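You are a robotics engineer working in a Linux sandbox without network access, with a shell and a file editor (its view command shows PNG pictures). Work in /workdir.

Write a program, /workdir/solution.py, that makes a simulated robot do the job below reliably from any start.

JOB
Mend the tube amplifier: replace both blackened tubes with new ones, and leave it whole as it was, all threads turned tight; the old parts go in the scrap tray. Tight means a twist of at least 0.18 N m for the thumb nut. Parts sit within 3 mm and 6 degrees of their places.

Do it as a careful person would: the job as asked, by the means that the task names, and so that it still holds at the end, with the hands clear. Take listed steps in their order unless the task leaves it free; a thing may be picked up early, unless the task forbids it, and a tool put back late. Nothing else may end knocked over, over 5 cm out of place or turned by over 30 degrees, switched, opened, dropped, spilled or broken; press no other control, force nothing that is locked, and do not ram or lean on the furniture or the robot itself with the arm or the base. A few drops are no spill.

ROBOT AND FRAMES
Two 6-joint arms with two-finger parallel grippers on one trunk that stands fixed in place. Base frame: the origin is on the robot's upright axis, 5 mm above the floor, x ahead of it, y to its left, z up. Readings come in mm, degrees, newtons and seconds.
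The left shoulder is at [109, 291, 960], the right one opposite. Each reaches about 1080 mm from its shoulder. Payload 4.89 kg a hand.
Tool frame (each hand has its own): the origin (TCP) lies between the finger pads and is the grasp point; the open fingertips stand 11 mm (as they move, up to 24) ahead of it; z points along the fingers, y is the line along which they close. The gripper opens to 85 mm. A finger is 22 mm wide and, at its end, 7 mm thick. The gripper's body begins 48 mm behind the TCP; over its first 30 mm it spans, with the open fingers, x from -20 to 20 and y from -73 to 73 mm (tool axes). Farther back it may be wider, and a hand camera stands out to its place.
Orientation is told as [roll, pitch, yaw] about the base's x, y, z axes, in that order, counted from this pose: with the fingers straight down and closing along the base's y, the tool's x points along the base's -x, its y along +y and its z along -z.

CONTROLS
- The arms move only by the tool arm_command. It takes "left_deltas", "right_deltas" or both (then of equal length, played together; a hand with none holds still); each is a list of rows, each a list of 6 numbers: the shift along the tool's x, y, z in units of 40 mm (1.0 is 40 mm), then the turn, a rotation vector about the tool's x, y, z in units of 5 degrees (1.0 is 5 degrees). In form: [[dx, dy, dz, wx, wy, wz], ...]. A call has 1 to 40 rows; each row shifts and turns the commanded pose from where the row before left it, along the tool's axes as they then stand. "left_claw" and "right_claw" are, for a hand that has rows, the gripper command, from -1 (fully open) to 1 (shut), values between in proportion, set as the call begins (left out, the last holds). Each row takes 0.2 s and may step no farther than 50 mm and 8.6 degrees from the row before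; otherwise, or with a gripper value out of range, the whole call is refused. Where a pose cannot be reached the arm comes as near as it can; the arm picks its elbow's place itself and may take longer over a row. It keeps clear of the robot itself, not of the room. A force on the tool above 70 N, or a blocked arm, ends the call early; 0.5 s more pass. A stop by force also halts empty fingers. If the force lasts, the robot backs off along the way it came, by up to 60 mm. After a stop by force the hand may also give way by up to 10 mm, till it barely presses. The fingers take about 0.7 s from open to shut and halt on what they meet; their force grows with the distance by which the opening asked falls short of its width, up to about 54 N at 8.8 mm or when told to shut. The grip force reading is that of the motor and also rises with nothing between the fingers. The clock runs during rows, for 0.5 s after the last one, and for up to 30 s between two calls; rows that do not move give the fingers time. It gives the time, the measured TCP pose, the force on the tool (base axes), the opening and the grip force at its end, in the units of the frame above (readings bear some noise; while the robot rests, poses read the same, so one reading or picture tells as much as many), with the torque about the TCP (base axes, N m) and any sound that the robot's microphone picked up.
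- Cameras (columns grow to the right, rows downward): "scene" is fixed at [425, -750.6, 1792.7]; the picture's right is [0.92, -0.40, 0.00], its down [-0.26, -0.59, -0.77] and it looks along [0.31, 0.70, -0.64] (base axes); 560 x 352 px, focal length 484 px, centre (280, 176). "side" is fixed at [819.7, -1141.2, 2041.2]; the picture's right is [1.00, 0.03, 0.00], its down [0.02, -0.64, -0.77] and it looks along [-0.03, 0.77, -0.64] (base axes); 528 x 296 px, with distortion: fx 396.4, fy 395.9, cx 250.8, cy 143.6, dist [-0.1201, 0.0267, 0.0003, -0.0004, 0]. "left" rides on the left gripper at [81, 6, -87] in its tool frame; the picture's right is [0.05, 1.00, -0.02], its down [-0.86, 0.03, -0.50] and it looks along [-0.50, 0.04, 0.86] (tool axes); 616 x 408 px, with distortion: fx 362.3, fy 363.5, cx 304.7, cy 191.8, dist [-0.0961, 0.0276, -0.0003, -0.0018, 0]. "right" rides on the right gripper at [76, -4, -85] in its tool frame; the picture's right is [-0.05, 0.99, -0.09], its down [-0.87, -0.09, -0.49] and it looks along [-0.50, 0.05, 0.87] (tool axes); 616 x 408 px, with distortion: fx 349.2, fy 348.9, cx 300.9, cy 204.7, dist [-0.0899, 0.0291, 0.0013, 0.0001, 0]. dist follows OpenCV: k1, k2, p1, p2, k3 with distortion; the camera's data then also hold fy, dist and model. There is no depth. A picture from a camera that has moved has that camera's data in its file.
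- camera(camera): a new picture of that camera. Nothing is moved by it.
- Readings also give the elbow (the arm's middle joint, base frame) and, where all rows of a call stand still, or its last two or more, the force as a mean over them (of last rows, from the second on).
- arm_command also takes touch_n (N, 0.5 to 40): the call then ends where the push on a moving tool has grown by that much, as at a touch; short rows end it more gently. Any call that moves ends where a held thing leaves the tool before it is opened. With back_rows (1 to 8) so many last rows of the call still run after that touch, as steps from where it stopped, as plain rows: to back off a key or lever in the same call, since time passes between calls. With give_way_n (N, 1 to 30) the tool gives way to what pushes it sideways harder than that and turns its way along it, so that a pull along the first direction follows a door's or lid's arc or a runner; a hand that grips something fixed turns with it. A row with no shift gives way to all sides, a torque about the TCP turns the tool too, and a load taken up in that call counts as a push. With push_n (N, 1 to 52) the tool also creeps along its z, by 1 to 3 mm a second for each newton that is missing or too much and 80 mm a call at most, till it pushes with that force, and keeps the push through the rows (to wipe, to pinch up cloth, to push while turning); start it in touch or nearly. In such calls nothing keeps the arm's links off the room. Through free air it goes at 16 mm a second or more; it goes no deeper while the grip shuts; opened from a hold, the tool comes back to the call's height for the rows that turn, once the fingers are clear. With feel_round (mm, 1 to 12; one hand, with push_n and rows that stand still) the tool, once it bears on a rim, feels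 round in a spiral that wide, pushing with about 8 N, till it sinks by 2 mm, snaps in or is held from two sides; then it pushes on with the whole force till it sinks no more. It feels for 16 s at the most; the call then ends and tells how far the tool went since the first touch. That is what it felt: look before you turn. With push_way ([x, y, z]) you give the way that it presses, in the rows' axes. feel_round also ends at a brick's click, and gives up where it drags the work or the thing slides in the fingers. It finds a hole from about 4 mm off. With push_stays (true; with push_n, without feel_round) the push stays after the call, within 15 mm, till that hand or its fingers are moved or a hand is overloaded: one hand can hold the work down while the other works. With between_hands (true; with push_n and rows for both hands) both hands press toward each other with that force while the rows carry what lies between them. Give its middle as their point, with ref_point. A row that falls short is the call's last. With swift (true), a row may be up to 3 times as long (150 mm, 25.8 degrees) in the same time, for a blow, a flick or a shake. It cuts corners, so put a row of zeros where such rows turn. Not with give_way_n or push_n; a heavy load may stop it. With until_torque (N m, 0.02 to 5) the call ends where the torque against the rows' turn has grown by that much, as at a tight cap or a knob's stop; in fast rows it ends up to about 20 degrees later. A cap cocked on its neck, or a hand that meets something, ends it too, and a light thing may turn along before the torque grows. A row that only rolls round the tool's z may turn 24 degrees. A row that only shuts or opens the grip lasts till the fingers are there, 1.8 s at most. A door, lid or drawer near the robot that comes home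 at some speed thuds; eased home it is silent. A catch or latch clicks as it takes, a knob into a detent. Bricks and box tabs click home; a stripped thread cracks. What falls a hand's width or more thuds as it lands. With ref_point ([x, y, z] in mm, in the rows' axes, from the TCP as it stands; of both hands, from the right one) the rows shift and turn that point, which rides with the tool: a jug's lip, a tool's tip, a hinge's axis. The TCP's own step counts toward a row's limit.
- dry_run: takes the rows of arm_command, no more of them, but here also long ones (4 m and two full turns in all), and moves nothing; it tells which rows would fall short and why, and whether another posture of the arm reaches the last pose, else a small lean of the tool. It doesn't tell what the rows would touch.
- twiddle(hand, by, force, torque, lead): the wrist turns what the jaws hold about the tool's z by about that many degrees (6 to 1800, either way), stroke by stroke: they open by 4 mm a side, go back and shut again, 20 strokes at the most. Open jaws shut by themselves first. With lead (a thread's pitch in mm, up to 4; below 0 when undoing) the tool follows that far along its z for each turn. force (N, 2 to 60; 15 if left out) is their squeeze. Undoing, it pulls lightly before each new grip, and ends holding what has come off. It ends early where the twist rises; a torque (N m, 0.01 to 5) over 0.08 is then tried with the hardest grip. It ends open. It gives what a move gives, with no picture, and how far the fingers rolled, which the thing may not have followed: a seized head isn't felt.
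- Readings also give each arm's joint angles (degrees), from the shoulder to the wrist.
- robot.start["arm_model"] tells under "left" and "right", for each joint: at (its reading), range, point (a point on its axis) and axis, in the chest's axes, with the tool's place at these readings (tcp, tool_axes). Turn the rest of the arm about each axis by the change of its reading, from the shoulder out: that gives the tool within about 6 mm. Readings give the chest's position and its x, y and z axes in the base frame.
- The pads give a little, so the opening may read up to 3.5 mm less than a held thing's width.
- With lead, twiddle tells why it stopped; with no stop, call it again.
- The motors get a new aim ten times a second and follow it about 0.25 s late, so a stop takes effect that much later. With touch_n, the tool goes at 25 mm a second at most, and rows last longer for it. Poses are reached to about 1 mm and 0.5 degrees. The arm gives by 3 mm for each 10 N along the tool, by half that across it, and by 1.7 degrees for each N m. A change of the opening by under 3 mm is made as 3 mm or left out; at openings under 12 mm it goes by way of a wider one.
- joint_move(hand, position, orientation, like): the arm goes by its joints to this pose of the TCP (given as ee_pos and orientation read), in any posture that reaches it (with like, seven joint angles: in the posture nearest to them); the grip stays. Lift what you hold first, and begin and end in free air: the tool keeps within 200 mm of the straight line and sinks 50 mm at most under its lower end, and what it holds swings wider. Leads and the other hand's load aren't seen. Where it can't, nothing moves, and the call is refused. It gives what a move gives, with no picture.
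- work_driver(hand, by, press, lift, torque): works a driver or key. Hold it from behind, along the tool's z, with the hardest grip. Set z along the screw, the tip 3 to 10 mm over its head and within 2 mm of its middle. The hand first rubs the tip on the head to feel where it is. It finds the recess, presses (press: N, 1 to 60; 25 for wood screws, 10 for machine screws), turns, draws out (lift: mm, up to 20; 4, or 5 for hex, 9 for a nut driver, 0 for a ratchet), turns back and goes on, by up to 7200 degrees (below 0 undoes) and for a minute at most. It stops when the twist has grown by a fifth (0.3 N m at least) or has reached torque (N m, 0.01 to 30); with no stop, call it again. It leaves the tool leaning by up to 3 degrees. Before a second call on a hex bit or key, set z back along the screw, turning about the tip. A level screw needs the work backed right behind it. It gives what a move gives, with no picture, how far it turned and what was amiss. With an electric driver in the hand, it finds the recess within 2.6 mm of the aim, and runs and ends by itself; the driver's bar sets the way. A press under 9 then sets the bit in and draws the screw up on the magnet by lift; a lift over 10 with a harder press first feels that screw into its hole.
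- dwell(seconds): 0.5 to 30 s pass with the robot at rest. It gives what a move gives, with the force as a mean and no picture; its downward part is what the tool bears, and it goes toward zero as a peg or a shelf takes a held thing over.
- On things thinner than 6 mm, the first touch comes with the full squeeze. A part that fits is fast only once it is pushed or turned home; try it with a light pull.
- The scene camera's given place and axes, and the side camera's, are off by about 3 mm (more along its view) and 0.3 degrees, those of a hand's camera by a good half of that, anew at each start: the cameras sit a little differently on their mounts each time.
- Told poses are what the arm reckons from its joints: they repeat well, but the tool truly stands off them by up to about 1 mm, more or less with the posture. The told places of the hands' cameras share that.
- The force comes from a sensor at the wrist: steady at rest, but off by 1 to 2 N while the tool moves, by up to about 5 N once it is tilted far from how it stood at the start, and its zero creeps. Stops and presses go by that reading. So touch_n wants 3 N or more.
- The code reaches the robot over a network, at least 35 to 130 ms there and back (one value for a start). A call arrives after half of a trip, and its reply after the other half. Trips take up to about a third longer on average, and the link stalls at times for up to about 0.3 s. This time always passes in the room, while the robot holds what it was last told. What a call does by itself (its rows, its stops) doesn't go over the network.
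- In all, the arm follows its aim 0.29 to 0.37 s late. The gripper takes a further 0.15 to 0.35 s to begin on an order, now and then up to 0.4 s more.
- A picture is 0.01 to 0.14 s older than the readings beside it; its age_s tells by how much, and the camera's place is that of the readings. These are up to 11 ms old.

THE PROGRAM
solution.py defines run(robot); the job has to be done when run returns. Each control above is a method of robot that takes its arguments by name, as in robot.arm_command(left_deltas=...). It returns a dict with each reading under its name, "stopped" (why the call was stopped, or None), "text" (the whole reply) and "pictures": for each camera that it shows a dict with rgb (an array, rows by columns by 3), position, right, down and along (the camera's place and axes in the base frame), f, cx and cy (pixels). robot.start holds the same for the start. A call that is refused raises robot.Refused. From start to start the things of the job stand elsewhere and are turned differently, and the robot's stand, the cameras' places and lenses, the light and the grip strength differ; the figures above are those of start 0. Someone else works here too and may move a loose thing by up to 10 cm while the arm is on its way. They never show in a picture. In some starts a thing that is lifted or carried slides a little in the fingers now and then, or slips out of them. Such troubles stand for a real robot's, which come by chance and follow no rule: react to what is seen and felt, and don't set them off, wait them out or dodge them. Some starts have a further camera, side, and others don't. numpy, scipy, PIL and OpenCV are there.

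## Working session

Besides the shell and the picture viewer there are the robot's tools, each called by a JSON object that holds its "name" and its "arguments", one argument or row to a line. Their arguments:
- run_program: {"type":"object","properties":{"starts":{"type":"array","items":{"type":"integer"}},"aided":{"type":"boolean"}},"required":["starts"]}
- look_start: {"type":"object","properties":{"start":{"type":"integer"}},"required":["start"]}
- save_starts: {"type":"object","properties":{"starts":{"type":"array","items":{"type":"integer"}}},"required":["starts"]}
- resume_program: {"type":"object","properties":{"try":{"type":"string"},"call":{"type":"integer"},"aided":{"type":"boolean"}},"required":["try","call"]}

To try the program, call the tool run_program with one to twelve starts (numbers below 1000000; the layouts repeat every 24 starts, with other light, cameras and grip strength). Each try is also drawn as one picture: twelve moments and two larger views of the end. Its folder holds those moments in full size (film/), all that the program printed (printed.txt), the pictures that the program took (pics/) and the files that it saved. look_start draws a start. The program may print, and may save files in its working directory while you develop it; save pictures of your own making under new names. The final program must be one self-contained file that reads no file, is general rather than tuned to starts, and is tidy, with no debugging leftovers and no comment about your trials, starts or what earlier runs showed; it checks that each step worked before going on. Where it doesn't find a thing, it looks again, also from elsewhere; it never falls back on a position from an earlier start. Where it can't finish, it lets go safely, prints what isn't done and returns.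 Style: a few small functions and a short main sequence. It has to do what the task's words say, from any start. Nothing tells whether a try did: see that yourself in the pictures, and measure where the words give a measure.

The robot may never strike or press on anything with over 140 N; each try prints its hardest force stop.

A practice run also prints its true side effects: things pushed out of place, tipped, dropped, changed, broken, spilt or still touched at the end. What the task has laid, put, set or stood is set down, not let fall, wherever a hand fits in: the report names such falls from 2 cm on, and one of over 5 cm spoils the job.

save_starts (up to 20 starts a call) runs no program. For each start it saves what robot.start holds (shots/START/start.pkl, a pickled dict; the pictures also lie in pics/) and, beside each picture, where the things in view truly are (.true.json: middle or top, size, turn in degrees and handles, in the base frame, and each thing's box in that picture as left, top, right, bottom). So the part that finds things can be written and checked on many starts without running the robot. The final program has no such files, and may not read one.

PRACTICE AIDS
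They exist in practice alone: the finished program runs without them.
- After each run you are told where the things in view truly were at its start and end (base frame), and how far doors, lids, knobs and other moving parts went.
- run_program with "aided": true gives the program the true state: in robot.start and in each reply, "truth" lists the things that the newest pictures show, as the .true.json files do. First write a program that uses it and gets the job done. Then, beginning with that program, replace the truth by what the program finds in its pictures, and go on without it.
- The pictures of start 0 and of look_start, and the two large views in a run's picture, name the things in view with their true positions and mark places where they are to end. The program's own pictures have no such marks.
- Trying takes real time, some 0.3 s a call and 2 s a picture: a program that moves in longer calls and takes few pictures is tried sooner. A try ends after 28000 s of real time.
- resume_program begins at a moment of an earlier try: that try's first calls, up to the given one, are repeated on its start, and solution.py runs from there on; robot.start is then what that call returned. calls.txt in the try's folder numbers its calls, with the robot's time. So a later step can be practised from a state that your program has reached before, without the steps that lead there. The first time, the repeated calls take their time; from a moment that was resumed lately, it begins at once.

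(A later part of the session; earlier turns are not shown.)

```bash
cd /workdir && cat src/d_hand.py src/g_moves.py
```

```text
# ---------------------------------------------------------------- one hand

STILL = np.zeros(6)
ALONG_PADS = (1, 0, 1, 0, 1, 0)           # the shifts and turns of a part that closing the fingers does not take out
OPEN, HARDEST = 85.0, 15.0                # the widest opening, and the squeeze that gives the hardest grip
REST = level(470, 400, 1150) @ FINGERS_DOWN
SIGHT = np.array([-0.40, 0.0, 0.92])      # the camera's line of sight past the fingers
OPEN_PADS = np.vstack([line(*edge) * [1, k, 1] for k in (-1, 1) for edge in (
    ((-10.8, 42.65, -20), (-10.8, 42.65, 4), 10), ((-6, 42.65, 10.8), (6, 42.65, 10.8), 10),
    ((11, 43, 7.7), (11, 48, 7.7), 8), ((11, 49.15, 1), (11, 49.15, 6.5), 5))])


class Hand:
    """One arm with its gripper and camera, its latest readings and the part that it holds."""

    def __init__(self, robot, side):
        self.robot, self.side, self.base = robot, side, at(MIRROR[side], ARM_BASE)
        self.part, self.taken_from, self.hold = None, None, None      # hold is the tool's pose in the frame of the part
        self.tare, self.bracing = 0.0, False      # the upward force in free air; whether it holds the chassis down
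        self.heard, self.strength = "", 30.0      # the sounds since it took the part; its hardest grip so far, in N
        self.read(robot.start)
        picture = Picture(robot.start["pictures"][side])
        self.told_mount = inv(self.pose) @ picture.pose
        self.mount, self.mount_share = self.told_mount, 0.6
        self.calibrate(picture)

    def read(self, reply):
        side = self.side
        roll, pitch, yaw = reply[side + "_orientation"]
        self.pose = level(*reply[side + "_ee_pos"], yaw) @ turn(Y, pitch) @ turn(X, roll) @ FINGERS_DOWN
        self.force, self.twist = np.array(reply[side + "_wrist_force"]), reply[side + "_wrist_torque"][2]
        self.width, self.stopped = reply[side + "_width"], reply["stopped"] or ""
        self.strength = max(self.strength, reply[side + "_grip_force"])
        self.heard += str(reply.get("heard") or "")

    def call(self, control, **arguments):
        try:
            self.read(control(**arguments))
        except self.robot.Refused as refusal:
            raise Trouble(refusal) from refusal

    def play(self, steps, width=None, **feeling):
        """Run steps (mm and degrees along the tool's axes). A stop that was not felt for is trouble."""
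        rows = (np.reshape(steps, (-1, 6)) / [40, 40, 40, 5, 5, 5]).tolist()
        claw = {} if width is None else {self.side + "_claw": float(np.clip(1 - 2 * width / OPEN, -1, 1))}
        for start in range(0, len(rows), 40):
            self.call(self.robot.arm_command, **{self.side + "_deltas": rows[start:start + 40]}, **claw, **feeling)
            if self.stopped and not feeling or "left the tool" in self.stopped:
                raise Trouble(self.stopped)
            if self.stopped:
                break

    def grip(self, width):
        self.play([STILL], width)

    def follow(self, poses, **options):
        self.play([step_between(a, b) for a, b in zip([self.pose, *poses], poses)] + [STILL], **options)

    def move(self, goal, stride=30.0, **options):
        """Go straight to a pose, by at most stride a row."""
        self.follow([self.eased(pose) for pose in straight(self.pose, goal, stride)], **options)

    def settle(self, goal):
        """Go just to a pose that is near."""
        for _ in range(3):
            if np.abs(step_between(self.pose, self.eased(goal))).max() > 0.35:
                self.move(goal, 15)

    def rise(self, height, stride=20.0, **feeling):
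        self.move(shift(z=height) @ self.pose, stride, **feeling)

    def lower(self, goal, beyond):
        """Go down to a pose, and on by up to beyond, till something is touched: the height left over the pose."""
        near = shift(z=min(5, self.over(goal))) @ goal
        way = straight(self.pose, near, 5) + straight(near, shift(z=-beyond) @ goal, 1.5)
        self.follow([self.eased(pose) for pose in way], touch_n=4)
        return self.over(goal)

    def over(self, pose):
        return self.pose[2, 3] - pose[2, 3]

    def press(self, force, **feeling):
        self.play([STILL] * 10, push_n=force, push_way=(-self.pose[2, :3]).tolist(), **feeling)

    def brace(self, pose):
        """Come down on the deck at a pose and stay pressed on it, without pushing it sideways."""
        if abs(self.lower(pose, 10)) > 7:
            raise Trouble("the fingers do not find the deck")
        self.bracing, idle = True, self.force
        self.press(48)
        self.play([np.r_[0.2 * (self.force - idle)[:2] @ self.pose[:2, :3], 0, 0, 0]])

    def relax(self):
        """Back off till the hand no longer presses."""
        for _ in range(6):
            if self.force[2] > self.tare + 3:
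                self.rise((self.force[2] - self.tare) * 0.3, 4)

    def is_anchored(self):
        """Whether what is held stands a light pull; if not, it is lifted a little."""
        for _ in range(3):
            start = self.pose
            self.rise(6, 0.8, touch_n=5)
            if not self.stopped or self.over(start) < 1:
                break
        return bool(self.stopped)

    def is_laden(self):
        """Whether more hangs on the hand than any one part weighs."""
        return self.force[2] < self.tare - 11

    def lift(self, height):
        """Lift what is held and tell whether it came freely; if it did not, go back down."""
        start = self.pose
        self.rise(height, 5, touch_n=9)
        if self.stopped or self.is_laden():
            self.move(start, 3)
            return False
        return True

    def spin(self, angle, pace=23.0, pitch=0.0, **feeling):
        """Roll clockwise about the fingers, by pace a row, along a thread of this pitch."""
        count = max(1, int(np.ceil(abs(angle) / pace)))
        self.play([np.array([0, 0, pitch / 360, 0, 0, 1]) * angle / count] * count, **feeling)

    def roll(self):
        """How far the wrist stands clockwise from the middle of its range."""
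        return -MIRROR[self.side][1, 1] * posture_of(self.side, self.pose)[5]

    def eased(self, pose, pivot=20 * Z, most=45):
        """The pose, leaned away from the arm's base about a point of the tool as little as it takes to reach it."""
        axis = unit(np.cross(at(pose, pivot) - self.base, Z)) @ pose[:3, :3]
        leaned = (pose @ shift(*pivot) @ turn(axis, angle) @ shift(*-pivot) for angle in range(most))
        return next((option for option in leaned if reaches(self.side, option)), pose)

    def balls(self, pose, width):
        load = [placed(inv(self.hold), self.part.balls)] if self.part else []
        return np.vstack([placed(pose, np.vstack([PALM, finger_balls(width), *load])),
                          arm_balls(self.side, posture_of(self.side, pose))])

    def solids(self, pose, width):
        balls = np.vstack([placed(pose, np.vstack([PALM, finger_balls(width)[::4] + [0, 0, 0, 3]])),
                           arm_balls(self.side, posture_of(self.side, pose))])
        return [block(shift(*ball[:3]), 0 * Z, 0 * Z, 1.2 * ball[3]) for ball in balls]

    def comfort(self, pose, width, solids):
        """How well the hand can come down to a pose among the solids: 0 at best, minus infinity if it cannot."""
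        if not reaches(self.side, self.eased(pose, most=5)):
            return -np.inf
        balls, gap = self.balls(pose, width), np.inf
        for height in (0, 12, 24):
            gap = min(gap, clearance(placed(shift(z=height), balls), solids))
            if gap < -0.5:
                return -np.inf
        strain = ((posture_of(self.side, pose)[3:] / (60, 58, 180)) ** 4).sum()
        return -10 / (gap + 0.7) - 5 * (not reaches(self.side, pose)) - strain

    def route(self, goal, lifts):
        """Poses that lead to the goal, with the wrist raised by lifts after the start and before the end."""
        start, end = posture_of(self.side, self.pose), posture_of(self.side, goal)
        stops, poses = [start, start.copy(), end.copy(), end], []
        for stop, lift in zip(stops[1:3], lifts):
            stop[2] += lift
            stop[1] = min(stop[1], np.sqrt(ARM_LENGTH ** 2 - stop[2] ** 2))
        for a, b in zip(stops, stops[1:]):
            probes = [pose_of(self.side, posture) for posture in np.linspace(a, b, 6)]
            steps = 5 * np.array([step_between(p, q) for p, q in zip(probes, probes[1:])])
            count = max(np.linalg.norm(steps[:, :3], axis=1).max() / 36, np.linalg.norm(steps[:, 3:], axis=1).max() / 8)
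            poses += [pose_of(self.side, posture) for posture in np.linspace(a, b, int(count + 0.999) + 1)[1:]]
        return poses or [goal]

    def travel(self, goal, solids, width=None):
        """Go to a pose, and the fingers to a width, by the lowest route that keeps clear of the solids."""
        def room(pose):
            return min(clearance(self.balls(pose, span), solids) for span in {self.width, width} - {None})

        ends = [(pose, room(pose) - 2) for pose in (self.pose, goal)]
        for lifts in sorted(product((0, 30, 70, 120, 180, 260), repeat=2), key=sum):
            poses = self.route(goal, lifts)
            halves = [nudged(a, step_between(a, b) / 2) for a, b in zip([self.pose, *poses], poses)]
            if all(room(pose) > min(18, *(gap + apart(pose, end) / 20 for end, gap in ends))
                   for pose in halves + poses):
                self.follow(poses, width=width)
                self.tare = self.force[2]
                return
        raise Trouble("there is no clear way for the %s hand" % self.side)

    def calibrate(self, picture):
        """Find how the camera truly sits on the hand from the open fingers in its picture."""
        picture.pose = self.told_mount
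        for depth in (-3, 0, 3):
            pose = sweep(picture, lambda eye: OPEN_PADS, shift(z=depth), 7)[1]
            share, pose = fit([picture], lambda eye: OPEN_PADS, pose, (9, 9, 9, 0, 0, 0.3), (1.5, 1.0, 0.7))
            if share > self.mount_share:
                self.mount, self.mount_share = inv(pose) @ self.told_mount, share

    def look(self):
        picture = Picture(self.robot.camera(camera=self.side)["pictures"][self.side])
        self.pose = picture.pose @ inv(self.told_mount)
        if self.width > OPEN - 0.5 and self.mount_share < 0.9:
            self.calibrate(picture)
        picture.pose = self.pose @ self.mount
        picture.blot(placed(self.pose, finger_balls(self.width)))
        return picture


# ---------------------------------------------------------------- taking and placing

def hover(pose):
    """The pose from which the hand sees what it is about to take, or has let go, at this one."""
    return shift(z=40) @ pose @ shift(z=-35)


def sight(hand, part, span):
    """Check by the hand's camera that a part is within span of where it is believed to be, and note just where."""
    share, pose = part.examine(hand.look(), span)
    if share > part.least_share:
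        part.pose = pose
    return share > part.least_share


def stroke(bench, part, start, way, lift=3):
    """Push a part with the shut fingertips, by lift over the ground, if there is room and more ground beyond it."""
    hand, solids = bench.nearest_hand(start), bench.solids(part)
    if not bench.is_ground(at(part.pose, part.balls[:, :3].mean(axis=0)) + way):
        return False
    for tilt, yaw, roll in product((6, 25, 45), range(0, 360, 30), (90, -90, 0, 180)):
        tool = turn(Z, bearing(way) + yaw) @ turn(Y, tilt) @ turn(Z, roll) @ FINGERS_DOWN @ shift(z=-fingertip(0))
        poses = straight(shift(*start) @ tool, shift(*start + way) @ tool, 3)
        if (all(reaches(hand.side, pose) and clearance(hand.balls(pose, 0), solids) > 2 for pose in poses)
                and clearance(hand.balls(poses[0], 0), solids + part.solids()) > 0):
            bench.travel(hand, shift(z=30) @ poses[0], 0)
            felt = shift(z=hand.lower(poses[0], 10) + lift)
            hand.follow([felt @ pose for pose in poses], touch_n=25)
            hand.move(shift(*15 * (Z - unit(way))) @ hand.pose, 5)
            hand.rise(60)
            bench.locate(part)
            return True
    return False


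def shove(bench, part):
    """Push a part along the ground, away from what is near it, and toward the robot if it lies far out."""
    balls, solids = placed(part.pose, part.balls), bench.solids(part, floor=-200)
    foot = np.r_[balls[:, :2].mean(axis=0), (balls[:, 2] - balls[:, 3]).min()]
    length = bearing(np.linalg.svd(balls[:, :2] - foot[:2])[2][0])

    def cost(way):
        room = np.mean([min(60, clearance(placed(shift(*way * k), balls), solids)) for k in (10, 35, 60)])
        return max(900, np.linalg.norm(foot + 60 * way - bench.nearest_hand(foot).base)) - room

    ways = sorted((at(turn(Z, length + yaw), X) for yaw in range(0, 360, 90)), key=cost)[:3]
    return any(stroke(bench, part, foot + way * (((balls[:, :3] - foot) @ way - balls[:, 3]).min() - gap),
                      (gap + 48) * way) for way, gap in product(ways, (20, 45)))


def swivel(bench, cage):
    """Turn the open face of a fallen cage toward the robot, by pushing the nearer corner of that face."""
    base, way = bench.nearest_hand(at(cage.pose)).base, unit(cage.pose[:3, 2] * [1, 1, 0])
    corner = min((at(cage.pose, cage.size * [-0.5, y, -1]) for y in (-0.35, 0.35)),
                 key=lambda point: np.linalg.norm(point - base))
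    return stroke(bench, cage, corner - 30 * way, 95 * way, 12)


def scrape(bench, bar):
    """Sweep the bar outward with the fingertips on the ground, as it may lie against the edge of the mat."""
    bench.locate(bar)
    way = unit(bar.pose[:3, 0] * [1, 1, 0]) * np.sign(bar.pose[:3, 0] @ (at(bar.pose) - bench.point(0, 0, MAT)))
    stroke(bench, bar, at(bar.pose) - 4 * Z - 32 * way, 44 * way, -1)


def dislodge(bench, part):
    """Shift a part that no hand can get at; not at each try, as a new look may do as well."""
    part.cramped = True
    swivelled = isinstance(part, Cage) and part.pose[2, 0] > 0.7 and part.mishaps < 6 and swivel(bench, part)
    if part.mishaps in (2, 6) and not (part.fitted or swivelled):
        shove(bench, part)


def choose(bench, part, places):
    """The plan for a part, if any. One that cannot go straight to a place is first laid down more handily."""
    merit, *plan = bench.plan(part, places, least=-3)
    if merit < part.bearable - 4 * part.tries:
        relay = bench.plan(part, bench.handy_places(part))
        plan = relay[1:] if relay[0] - 6 > merit else plan
    return plan


def approach(bench, part, places):
    """Bring a hand over a part, and see that the part is still there: (hand, its pose, hold, place)."""
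    part.decoys, misses = [], 0
    if part.mishaps > 1 and not part.fitted:
        bench.locate(part)
    for looks in range(8):
        plan = choose(bench, part, places(part))
        if not plan:
            dislodge(bench, part)
            raise Trouble("neither hand can get at the %s" % part.name)
        (hand, pose, hold, place), believed = plan, part.pose
        if apart(hand.pose, hover(pose @ hold)) < 60 and part.seen_by is hand:
            return plan
        bench.travel(hand, hover(pose @ hold), part.opening)
        part.seen_by = hand if sight(hand, part, 4 if part.fitted else 20) else None
        if part.seen_by and looks > 1 and np.abs(step_between(believed, part.pose)).max() < 5:
            return hand, part.pose @ inv(believed) @ pose, hold, place
        if not part.seen_by:
            misses += 1
            part.decoys += [part.pose] * (misses > 1 and not part.fitted)
            if part.fitted and misses % 2:
                bench.measure_chassis()
            else:
                bench.locate(part)
    raise Trouble("the %s is not where it was seen" % part.name)


def grasp(bench, hand, part, pose, hold):
    """Come down on a part and grip it. Beside a low part the fingers feel for the ground."""
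    part.seen_by, part.fumbles = None, part.fumbles + 1
    bench.travel(hand, part.lead_in(pose @ hold), part.opening)
    left = hand.lower(pose @ hold, 20 * part.low)
    if left > (11 if part.low else 5):
        raise Trouble("the fingers meet something on their way to the %s" % part.name)
    felt = shift(z=left + 1.5 + fingertip(part.size[0]) - fingertip(part.opening) if hand.stopped else 0)
    hand.settle(felt @ pose @ hold)
    part.grip(hand, 7)
    part.fumbles, part.cramped = 0, False
    hand.part, hand.heard, hand.taken_from = part, "", pose if isinstance(part, Tube) else felt @ pose
    hand.hold = nudged(hold, step_between(hand.taken_from @ hold, hand.pose) * ALONG_PADS)


def take(bench, hand, part, pose, hold):
    """Grip a part and lift it, out of its seat if it sits in one."""
    grasp(bench, hand, part, pose, hold)
    if part.fitted:
        part.loosen(hand)
        part.fitted = False
    else:
        hand.rise(part.travel if at(pose)[2] - part.size[2] > bench.point(0, 0, -20)[2] else 40, 12)


def check_hold(hand):
    """See how the part lies in the fingers now; it can have slid and turned between them."""
    part, picture = hand.part, hand.look()
    picture.pose, before = hand.mount, inv(hand.hold)
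    slide = at(sweep(picture, part.outline, before, 14)[1])[0] - at(before)[0]
    guesses = [shift(x, 0, 15) @ turn(Y, angle) @ shift(z=-15) @ before @ shift(z=z * part.play[2])
               for x, angle, z in product((0, slide), (0, -8, 8), (0, -0.4, 0.4))]
    share, pose = max((fit([picture], part.outline, guess, part.play, (3, 2.5, 2, 1.5, 1.2, 0.8, 0.8), in_view=0.4)
                       for guess in guesses), key=first)
    if share > 0.9 * part.least_share:
        hand.hold = inv(pose)
    return share > 0.9 * part.least_share


def release(hand):
    """Open the fingers a little and draw them up and away."""
    part, hand.part = hand.part, None
    part.pose, part.seen_by = hand.pose @ inv(hand.hold), None
    hand.grip(part.size[0] + 7)
    hand.rise(40, 15)
    hand.move(hand.pose @ shift(z=-35))


def put(bench, hand, place):
    """Take the held part to a place and leave it there, made fast if the place is its seat."""
    part = hand.part
    home = not isinstance(part, OldTube) and apart(place, bench.chassis.pose @ part.seat) < 1
    height = shift(z=part.travel if home else 40)
    bench.travel(hand, height @ place @ hand.hold)
    if not check_hold(hand) and home:
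        raise Trouble("the %s is not seen in the fingers" % part.name)
    hand.move(height @ place @ hand.hold)
    if home:
        part.fasten(hand, place @ hand.hold)
    elif not -19 < hand.lower(place @ hand.hold, 22) < part.perch:
        raise Trouble("the %s does not come to rest where it should" % part.name)
    part.fitted = home
    release(hand)
    if home:
        part.pose = place
    if not (home and part.locks or sight(hand, part, 2 if home else 25)):
        bench.locate(part)


def bring(bench, part, places):
    """Bring a part to one of the poses that places(part) gives."""
    if isinstance(part, Bar) and part.fumbles > 1 and not part.fitted:
        part.fumbles = 0
        scrape(bench, part)
    hand, pose, hold, place = approach(bench, part, places)
    take(bench, hand, part, pose, hold)
    put(bench, hand, place)


def recover(bench):
    """After a mishap, free the hand: set down what it still holds, or look for what it has lost."""
    hand, part = bench.hand, bench.hand.part
    if not part:
        hand.grip(hand.width + 4)
        return hand.rise(45, 15)
    if abs(hand.width - part.size[0]) < 4 and not hand.is_anchored() and hand.lift(part.travel):
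        part.fitted = False
        place = bench.best_place(hand, part, hand.hold, bench.free_places(part))[1]
        return put(bench, hand, hand.taken_from if place is None else place)
    release(hand)
    bench.locate(part)
```

```bash
cd /workdir && cat src/e_parts.py
```

```text
# ---------------------------------------------------------------- the things of the job

# Measures are nominal: each is multiplied by the scale that is measured between the nuts.
# Heights are counted from the deck of the chassis.
STUD_Y, SOCKET_Y = 60.2, 26.0
MAT, SOCKET_TOP, SHOULDER, BAR_TOP, CAGE_TOP, STUD_TOP = -50.3, 11.7, 89.5, 99.0, 104.7, 114.7
PITCH, TIGHT = 1.0, 0.42     # the nuts' thread in mm, and the twist in N m to which they are turned


class Thing:
    """Something with a flat top; its frame has its origin in the middle of that top."""

    turns = range(-90, 90, 2)      # the turns that a search tries
    give = (4, 4, 8, 3, 3, 4)      # how far a fit may move it
    least_share = 0.6              # how much of its outline must be seen
    levels = (MAT,)                # the heights on which it can come to lie
    fitted, seen_by, decoys, tries, mishaps = False, None, (), 0, 0

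    def __init__(self, scale, pose=None, seat=None):
        self.scale, self.pose, self.seat = scale, pose, seat
        self.size = np.multiply(self.SIZE, scale)
        points = lattice(*(np.linspace(-length / 2 + 3, length / 2 - 3, int(length / 26) + 2) for length in self.size))
        self.balls = np.column_stack([points - self.size / 2 * Z, np.full(len(points), 4)])

    def outline(self, eye):
        return self.edges(eye / self.scale) * self.scale

    def solids(self):
        return [block(self.pose, self.size * [-0.5, -0.5, -1], self.size * [0.5, 0.5, 0])]

    def restings(self, point, yaw):
        """The poses in which it can rest on a point."""
        return [level(*point + self.size * Z, yaw)]

    def refit(self, picture, pose, span, turns=(0,), give=None):
        return fit([picture], self.outline, sweep(picture, self.outline, pose, span, turns)[1], give or self.give)

    def examine(self, picture, span):
        """Its fit in a close picture, within span of where it is believed to be: (share, pose)."""
        return 0.0, None

    def search(self, picture, near, span):
        """The best match within span of a point, at its height or a mat's thickness lower: (share, pose)."""
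        yaw = 0 if self.pose is None else bearing(self.pose[:, 0])
        return max((self.refit(picture, pose, span, self.turns)
                    for drop in (0, 9) for pose in self.restings(near - drop * Z, yaw)), key=first)


class Stand(Thing):
    name, SIZE = "tube stand", (45.0, 107.0, 13.0)

    def edges(self, eye):
        return np.vstack([rectangle(*self.SIZE[:2]), circle(10, y=-29), circle(10, y=29)])


class Tray(Thing):
    name, SIZE = "scrap tray", (1.0, 1.0, 32.0)

    def solids(self):
        x, y, height = self.size * [0.5, 0.5, 1]
        return [block(self.pose @ turn(Z, angle), (*low, -height), (x, y, 0))
                for angle in (0, 180) for low in ((x - 4, -y), (-x, y - 4))]

    def search(self, picture, near, span):
        """The rectangle that is blue at the height of both its rim and its foot; its size is measured too."""
        for spot in spots(picture, near + 31 * Z, span, 75, blueness, 2):
            (grid, rim), (_, foot) = (picture.plan(spot - drop * Z, 130, 1.0) for drop in (0, 25))
            blue, radii = np.minimum(blueness(rim), blueness(foot)), np.linalg.norm(grid - spot, axis=2)
            middle, ring = radii < 50, abs(radii - 110) < 10
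            inner, outer = (np.percentile(np.nan_to_num(blue[zone]), 80) for zone in (middle, ring))
            patches = ndimage.label(ndimage.binary_opening(blue > 0.35 * inner + 0.65 * outer))[0]
            patch = np.isin(patches, patches[middle]) & (patches > 0)
            if patch.sum() > 4000 and np.isfinite(blue[ndimage.binary_dilation(patch, iterations=3)]).all():
                hull = cv2.convexHull(grid[patch][:, :2].astype(np.float32))
                centre, sides, yaw = cv2.minAreaRect(hull)
                if 90 < min(sides) and max(sides) < 160 and cv2.contourArea(hull) > 0.88 * np.prod(sides):
                    self.size[:2] = sides
                    return 1.0, level(*centre, spot[2], yaw)
        return 0.0, None

    def contains(self, part):
        points = at(inv(self.pose) @ part.pose, part.balls[:, :3])
        return np.all(np.abs(points[:, :2]) < self.size[:2] / 2) and points[:, 2].mean() < 3


class Chassis(Thing):
    """Its frame has its origin on the deck between the sockets, and y toward the transformers."""

    name, SIZE = "chassis", (134.6, 174.0, -MAT)
    turns, give, least_share = range(-25, 26), (4, 4, 0.5, 0, 0, 3), 0.5
    cover = ()      # the solids that hide parts of it

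    def solids(self):
        boxes = [((-80, -87, MAT), (68, 164, 0), 0), ((-58, 97, 0), (58, 156, 53), 0)]
        for y in (-STUD_Y, STUD_Y):
            boxes += [((0, y, 0), (0, y, SHOULDER - 3), 5), ((0, y, 0), (0, y, STUD_TOP - 2), 3)]
        return [block(self.pose, *(np.multiply(measure, self.scale) for measure in box)) for box in boxes]

    def edges(self, eye):
        edges = [rectangle(134.6, 250.8) + (0, 38.4, -2.5)]
        for k in (-1, 1):
            edges += [rectangle(28, 56.4) + (31.1 * k, 127, 52.2), flanks(eye, 5, 15, SHOULDER - 2, 10, STUD_Y * k),
                      flanks(eye, 2.9, SHOULDER + 2, STUD_TOP - 2, 14, STUD_Y * k),
                      circle(17, SOCKET_TOP, SOCKET_Y * k), circle(4.2, SOCKET_TOP, SOCKET_Y * k, 12)]
        edges = np.vstack(edges)
        rays = edges[:, 0] + np.arange(8, 130, 6)[:, None, None] * unit(eye - edges[:, 0])
        free = gaps(at(self.pose, rays.reshape(-1, 3) * self.scale), [*self.solids(), *self.cover])
        return edges[free.reshape(len(rays), -1).min(axis=0) > 0]


class Part(Thing):
    """A part of the amplifier that slips over the two studs; seat is its pose in the chassis' frame."""

    slack = 12.0                   # how much wider than the part the fingers open
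    play = (1, 8, 4, 8, 1, 1.5)    # how far it may lie off in the fingers
    wobble = (3, 3, 1, 0, 0, 3)    # how far a close look may move it
    spins = (0,)                   # the turns about its z that leave it the same
    perch = 12.0                   # how far over the expected height it may be let go
    parked_yaws = (-90, 90, -45, 45, 0)
    slant_cost = 0.1               # the merit lost for each degree by which the hand leans
    bearable = -29                 # the merit of a plan under which the part is rather laid down on the way
    low = True                     # whether the fingertips come down to what it lies on
    locks = False                  # whether it is felt to sit fast in its seat
    fumbles = 0                    # how many grasps in a row have failed
    cramped = False                # whether no hand could get at it where it lies

    @property
    def opening(self):
        return self.size[0] + self.slack

    def edges(self, eye):
        return np.vstack([rectangle(*self.SIZE[:2]), *(circle(3.6, y=y, count=20) for y in (-STUD_Y, STUD_Y))])

    def laid(self, point, yaw):
        """The pose in which it is put down on a point."""
        return self.restings(point, yaw)[0]

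    def examine(self, picture, span):
        return self.refit(picture, self.pose, span, range(-8, 9, 2), self.wobble)

    def hold(self, slant=0, yaw=90):
        """The tool's pose in the part's frame."""
        depth = min(self.size[2] - 1.5, 20) - 10 * np.sin(np.radians(abs(slant)))
        return level(0, 0, -depth, yaw) @ turn(Y, slant) @ FINGERS_DOWN @ shift(z=-fingertip(self.size[0]))

    def holds(self, pose):
        """The ways to take it from a pose: (merit, that pose as the hold sees it, hold)."""
        return [(-abs(slant) * self.slant_cost, pose @ turn(Z, spin), self.hold(slant, yaw))
                for spin, slant, yaw in product(self.spins, (0, -15, 15, -28, 28), (-90, 90))]

    def lead_in(self, goal):
        """The pose from which the hand comes in to take it."""
        return shift(z=35) @ goal

    def grip(self, hand, squeeze):
        hand.grip(self.size[0] - squeeze)
        if abs(hand.width - self.size[0]) > 4:
            raise Trouble("the fingers have missed the %s" % self.name)

    def loosen(self, hand):
        if not hand.lift(self.travel):
            raise Trouble("the %s does not come free" % self.name)

    def fasten(self, hand, goal):
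        if abs(self.enter(hand, goal)) > 5.5:
            raise Trouble("the %s does not go down on the studs" % self.name)

    def enter(self, hand, goal):
        """Lower it to its seat, feeling for the way in if it stops on a rim: the height left over the seat."""
        above = shift(z=self.entry + 5) @ goal
        if hand.lower(above, 0) > 3:
            raise Trouble("something is in the way of the %s" % self.name)
        hand.settle(above)
        if hand.lower(goal, 7) > self.entry / 2:
            hand.press(10, feel_round=4)
        hand.relax()
        return hand.over(goal)


class Cage(Part):
    """If it has fallen on its side, its x points up. From there it is turned on its top, on end, and upright."""

    name, SIZE, turns = "cage", (54.4, 157.2, CAGE_TOP), range(-180, 180, 2)
    travel, entry = 130, 12        # over its seat: the height that clears all, and that at which it meets the studs
    parking, levels, low = (-20, 440, MAT), (MAT, 9), False

    @property
    def parked_yaws(self):
        return Part.parked_yaws if self.pose[2, 2] > 0.7 else range(-180, 180, 30)

    def edges(self, eye):
        """Those of the face that is turned to the eye. The slats come nearer to the open face than to the top."""
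        width, length, height = self.SIZE
        slot = np.array([[(0, -1, z), (0, 1, z)] for z in (-22, -94)]
                        + [[(0, 1.9, z), (0, 1.9, z - 4)] for z in (-24, -88)])
        side = np.vstack([at(shift(z=-height / 2) @ turn(Y, 90), rectangle(height, length)),
                          *(slot + 7.7 * k * Y for k in np.arange(-9.5, 10))])
        faces = [super().edges(eye), side + width / 2 * X, rectangle(width, length) - height * Z,
                 at(shift(0, length / 2, -height / 2) @ turn(X, 90), rectangle(width, height))]
        return faces[np.argmax([eye[2], eye[0], -eye[2] - 2 * height, eye[1] - length])]

    def restings(self, point, yaw):
        return [*super().restings(point, yaw), level(*point + self.size[0] / 2 * Z, yaw) @ turn(Y, -90)]

    def refit(self, picture, pose, span, turns=(0,), give=None):
        """Upright it looks the same either way round; then it is taken to have turned the least."""
        upright = pose[2, 2] > 0.7
        rough = sweep(picture, self.outline, pose, span, [a for a in turns if abs(a) <= 90 or not upright])[1]
        return super().refit(picture, rough, span / 8, (-1, 0, 1), give if upright else None)

    def laid(self, point, yaw):
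        if self.pose[2, 0] > 0.7:
            return level(*point, yaw) @ turn(X, 180)
        if self.pose[2, 2] < -0.7:
            return level(*point, yaw) @ turn(X, 90) @ shift(*self.size * [0, 0.5, 0.5])
        return super().laid(point, yaw)

    def holds(self, pose):
        """On its side it is taken by an end wall, through the open face; on its top or end, by an upper corner."""
        def aslant(tip, way, width):
            return frame(tip, np.cross(way, np.round(pose[2, :3])), way) @ shift(z=-fingertip(width))

        x, y, z = self.size * [0.5, 0.5, 1]
        if pose[2, 0] > 0.7:
            return [(-5 - skew / 3, pose @ shift(*tip) @ turn(X, skew * np.sign(tip[1])) @ shift(*-tip),
                     aslant(tip, Z - X, 0)) for tip in lattice([14 - x], (y, -y), [12 - z]) for skew in (0, 15, 30)]
        if pose[2, 2] < -0.7:
            return [(-5, pose @ turn(Z, spin), aslant((0, y - 21, 21 - z), Z - Y, 2 * x)) for spin in (0, 180)]
        if pose[2, 1] > 0.7:
            return [(-5, pose, aslant((0, y - 21, -21), -Z - Y, 2 * x))]
        return super().holds(pose)

    def lead_in(self, goal):
        return goal @ shift(z=-35)

    def grip(self, hand, squeeze):
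        if self.pose[2, 0] > 0.7:
            hand.grip(0)
        else:
            super().grip(hand, squeeze)


class Bar(Part):
    name, SIZE = "retainer bar", (21.4, 140.0, BAR_TOP - SHOULDER)
    travel, entry = 45, 26
    parking, levels = (-20, 250, MAT), (MAT, 0, 55, SHOULDER + 9, STUD_TOP)

    @property
    def low(self):
        return not self.fitted

    def holds(self, pose):
        """Where it lies too close to something, it can be taken by an end."""
        return super().holds(pose) + [(-4 - abs(slant) * self.slant_cost, pose, shift(y=y) @ self.hold(slant, yaw))
                                      for y, slant, yaw in product((-56, 56), (0, -28, 28, -50, 50), (-90, 90))]


class Nut(Part):
    """A disc on a short hub. One that lies hub up is turned over in two moves, by way of standing on its rim."""

    name, SIZE, DISC = "thumb nut", (25.2, 25.2, 12.6), 8.7
    turns, spins, parked_yaws = range(0, 360, 15), range(0, 180, 30), range(-180, 180, 30)
    play, least_share = (1, 8, 2, 4, 0, 0), 0.62
    travel, entry, slant_cost, locks = 30, 10, 0.5, True
    parking, levels = (-70, 310, MAT), (MAT, 5, 55, CAGE_TOP + 5)

    def edges(self, eye):
        """From the side only its silhouette is clear."""
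        rise, hub = unit(eye + self.DISC / 2 * Z)[2], circle(6.5, -self.SIZE[2], count=16)
        face, back = (0, -self.DISC) if rise > 0 else (-self.DISC, 0)
        if abs(rise) < 0.6:
            edges = [near_half(-eye, circle(12.6, face)), flanks(eye, 12.9, 1 - self.DISC, -1, 5)]
            edges += [near_half(eye * rise, hub)] * int(rise < 0.3)
        else:
            edges = [circle(12.6, face, count=36), circle(3.2, -self.SIZE[2] * (rise < 0), count=16)]
            edges += [hub] * int(rise < 0)
        return np.vstack([*edges, near_half(eye, circle(12.6, back))])

    def restings(self, point, yaw):
        return [level(*point + height * self.scale * Z, yaw) @ turn(Y, -angle) @ shift(z=self.DISC / 2 * self.scale)
                for angle, height in ((0, self.SIZE[2] - self.DISC / 2), (90, 12.4), (180, self.DISC / 2))]

    def search(self, picture, near, span):
        """Its brass shows where to look. On its rim it is more easily mistaken, so such a match counts for less."""
        found = [(0.0, None)]
        for spot in spots(picture, near + 10 * Z, span, 14, yellowness, 5):
            facing = frame(spot, Y, at(picture.pose) - spot)
            inside, around = (np.nan_to_num(yellowness(picture.colours(at(facing, circle(r))))) for r in (6, 19))
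            if np.median(inside) > np.percentile(around, 70) + 0.12:
                share, pose = super().search(picture, spot - 10 * Z, 9)
                found.append((share - 0.1 * (abs(pose[2, 2]) < 0.7), pose))
        return max(found, key=first)

    def laid(self, point, yaw):
        on_rim = self.pose[2, 2] < -0.7 or self.pose[2, 2] < 0.7 and self.cramped
        return self.restings(point, yaw)[int(on_rim)]

    def examine(self, picture, span):
        flipped = self.pose @ shift(z=-self.size[2]) @ turn(Y, 180)
        share, pose = self.refit(picture, flipped, span, give=self.wobble)
        return max(super().examine(picture, span), (0 if self.fitted else share - 0.05, pose), key=first)

    def holds(self, pose):
        def aslant(angle, aside, bite):
            return turn(Y, angle) @ FINGERS_DOWN @ shift(aside, 0, bite - fingertip(self.size[0]))

        middle = shift(z=-self.DISC / 2 * self.scale)
        if pose[2, 2] > 0.7:
            return super().holds(pose)
        if pose[2, 2] < -0.7:
            return [(-5, pose @ turn(Z, spin), middle @ turn(X, 180) @ aslant(52, 7.5, 1.5)) for spin in self.turns]
        return [(merit, pose @ turn(Z, bearing(pose[2])), middle @ hold)
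                for merit, hold in ((-5, aslant(52, 7.5, 1.5)), (-6, aslant(90, 0, 11)))]

    def regrip(self, hand, roll, squeeze):
        """Let go, wind the wrist to a roll and grip again."""
        hand.grip(self.size[0] + 9)
        hand.spin(roll - hand.roll())
        self.grip(hand, squeeze)

    def loosen(self, hand):
        for stroke in range(15):
            self.regrip(hand, 160, 5 if stroke else HARDEST)
            hand.spin(-320, pitch=PITCH)
            if not hand.is_anchored():
                return super().loosen(hand)
        raise Trouble("the thumb nut does not come off")

    def start_thread(self, hand, goal):
        mouth = shift(z=self.entry) @ goal @ inv(hand.hold) @ turn(Z, hand.roll() + 160) @ hand.hold
        hand.spin(-160 - hand.roll())
        hand.settle(shift(z=5) @ mouth)
        if hand.lower(mouth, 8) > -1:
            hand.press(8, feel_round=4)
        hand.spin(320, 8, push_n=6)
        hand.relax()
        if not hand.is_anchored():
            raise Trouble("the thumb nut does not take the thread")

    def tighten(self, hand):
        """Turn it on by one of its eight flats, or till it is tight, and give the second highest twist on the way.

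        The stroke is short and the grip moderate, since otherwise the fingers chatter and the twist reads too high.
        """
        self.regrip(hand, -60, 440 / hand.strength)
        twists = [0.0, 0.0]
        while len(twists) < 12 and twists[-2] <= TIGHT:
            hand.spin(4.5, pitch=PITCH)
            twists = sorted([*twists, hand.twist])
        return twists[-2]

    def fasten(self, hand, goal):
        """Run it down in long, light strokes, and tighten it once it resists."""
        self.start_thread(hand, goal)
        twists = [0.0]
        for stroke in range(24):
            if twists[-1] < 0.12:
                self.regrip(hand, -160, 3)
                hand.spin(320, 23 if stroke < 6 else 10, PITCH, until_torque=0.14)
            if hand.stopped or len(twists) > 1 or stroke > 6:
                twists.append(self.tighten(hand))
            if twists[-1] > TIGHT or min(twists[-2:]) > 0.65 * TIGHT:
                if hand.over(goal) > 4:
                    raise Trouble("the thumb nut jams over the cage")
                return
        raise Trouble("the thumb nut does not come tight")


class Tube(Part):
    """A tube's frame has its origin in the middle of its base, and z toward the glass top."""

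    SIZE = (28.8, 28.8, 87.8)
    BASE, GRIP, DOME, TOP = 10.2, 40.0, 53.5, 65.3
    turns, spins = range(0, 360, 4), range(0, 360, 10)
    give, wobble, play = (5, 5, 5, 7, 7, 0), (3, 3, 3, 4, 4, 0), (4, 1, 8, 2, 12, 0)
    slack, travel, entry, locks = 8.0, 95, 12, True
    parking, parked_yaws, levels = (-30, -380, MAT), range(-180, 180, 30), (MAT, 3)

    def __init__(self, scale, pose=None, seat=None):
        super().__init__(scale, pose, seat)
        self.balls = np.vstack([beads(-2 * Z, 51 * Z, 15, 6), beads(-18 * Z, -14 * Z, 5, 2)]) * scale

    def edges(self, eye):
        rims = np.vstack([circle(15.2, z) for z in (-self.BASE, self.BASE - 0.3)])
        squash = np.array([1, 1, (self.TOP - self.DOME) / 14.4])
        dome = at(frame(0 * Z, np.cross(Z, eye), (eye - self.DOME * Z) / squash), circle(14.4)) * squash
        return np.vstack([flanks(eye, 15.4, -9, 9, 10), flanks(eye, 14.4, 14, 52, 14), flanks(eye, 3.7, -21, -18, 2),
                          near_half(eye, rims), dome[dome[:, :, 2].min(axis=1) > 0] + self.DOME * Z])

    def solids(self):
        berth = 0 if self.fitted or self.low else 10      # one that stands free topples at a touch
        return [block(self.pose, -6 * Z * self.scale, 51 * Z * self.scale, 15.4 * self.scale + berth)]

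    def restings(self, point, yaw):
        return [level(*point + 15 * self.scale * Z, yaw) @ turn(Y, -90), level(*point + 22.5 * self.scale * Z, yaw)]

    @property
    def low(self):
        return self.pose[2, 2] < 0.7

    def examine(self, picture, span):
        share, pose = super().examine(picture, span)
        return share, self.pose if self.fitted else pose

    def hold(self, slant, height=GRIP, roll=0, sink=12.8):
        """The tool at a slant to the axis, with its lowest corner by sink under the axis of a lying tube."""
        a, r = np.radians([slant, abs(roll)])
        bite = ((sink * self.scale - 22 * np.sin(r)) / np.cos(r) - 9.5 * abs(np.cos(a))) / np.sin(a)
        return (shift(z=height * self.scale) @ turn(Y, slant) @ FINGERS_DOWN @ turn(Z, 180 * (slant < 90))
                @ shift(z=bite - fingertip(self.size[0])))

    def holds(self, pose):
        if pose[2, 2] > 0.7:
            return [(-abs(slant - 40) / 20, pose @ turn(Z, spin), self.hold(slant))
                    for slant, spin in product((40, 50, 30, 60, 15), self.spins)]
        upward = pose @ turn(Z, bearing(pose[2]))
        pinches = [(roll, 12.8) for roll in range(-30, 31, 10)] + [(0, 6), (-10, 9), (10, 9)]
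        return [(-abs(abs(slant - 89) - 35) / 20 - (roll / 11) ** 2 - abs(height - self.GRIP) / 10 - (12.8 - sink),
                 upward @ turn(Z, roll), self.hold(slant, height, roll, sink)) for height, slant, (roll, sink)
                in product((self.GRIP, 25, 0), (35, 45, 55, 65, 75, 89, 91, 105, 120, 135, 145), pinches)]

    def pull(self, hand, way, stride, **options):
        self.grip(hand, HARDEST)
        start = hand.pose
        hand.rise(way, stride, **options)
        if hand.is_laden():
            hand.move(start, 3)
            raise Trouble("the tube does not leave its socket")

    def loosen(self, hand):
        """If it still sits fast, a brisk pull frees the tube before the chassis can follow it."""
        if hand.is_anchored():
            self.pull(hand, 70, 80, swift=True)
        else:
            super().loosen(hand)

    def fasten(self, hand, goal):
        """Seek the hole the way that the tube can swing in the fingers, let it right itself, and press it home."""
        if all(self.enter(hand, shift(*aside * np.cross(goal[:3, 1], Z)) @ goal) > 6 for aside in (0, 0, 4, -4)):
            raise Trouble("the tube does not find its socket")
        for force in (38, 52, 52):
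            hand.grip(self.size[0] + 5)
            self.grip(hand, HARDEST)
            hand.press(force)
            hand.relax()
            if hand.heard.endswith("snap") or force > 38 and hand.is_anchored() and not hand.heard.endswith("pop"):
                return
            hand.lower(hand.pose, 10)
        raise Trouble("the tube does not snap into its socket")


class OldTube(Tube):
    name, least_share, perch = "blackened tube", 0.45, 30

    def solids(self):
        return super().solids() if self.fitted else []

    def search(self, picture, near, span):
        share, pose = super().search(picture, near, span)
        return share * (not has_red_base(picture, pose)), pose


class NewTube(Tube):
    name, bearable = "new tube", -9

    def search(self, picture, near, span):
        """Its red base shows where to look; it may lie or stand."""
        found = []
        for spot in spots(picture, near + 11 * Z, span, 17, redness, 6):
            ray = (at(picture.pose) - spot) / (at(picture.pose) - spot)[2]
            found += [self.refit(picture, level(*spot) @ turn(Y, -90), 7, self.turns),
                      self.refit(picture, level(*spot + 11 * ray), 18)]
        return max((match for match in found if has_red_base(picture, match[1])), key=first, default=(0.0, None))


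def has_red_base(picture, pose):
    """Whether the tube at a pose is a new one. The base of one that stands is seen in shade."""
    facing = pose @ turn(Z, bearing(at(inv(pose), at(picture.pose))))
    base, glass = (np.median(redness(picture.colours(at(facing, lattice([13], [-7, 0, 7], heights)))))
                   for heights in ((-5, 0, 5), (35, 42, 49)))
    return base - glass > (0.25 if pose[2, 2] > 0.7 else 0.42)
```

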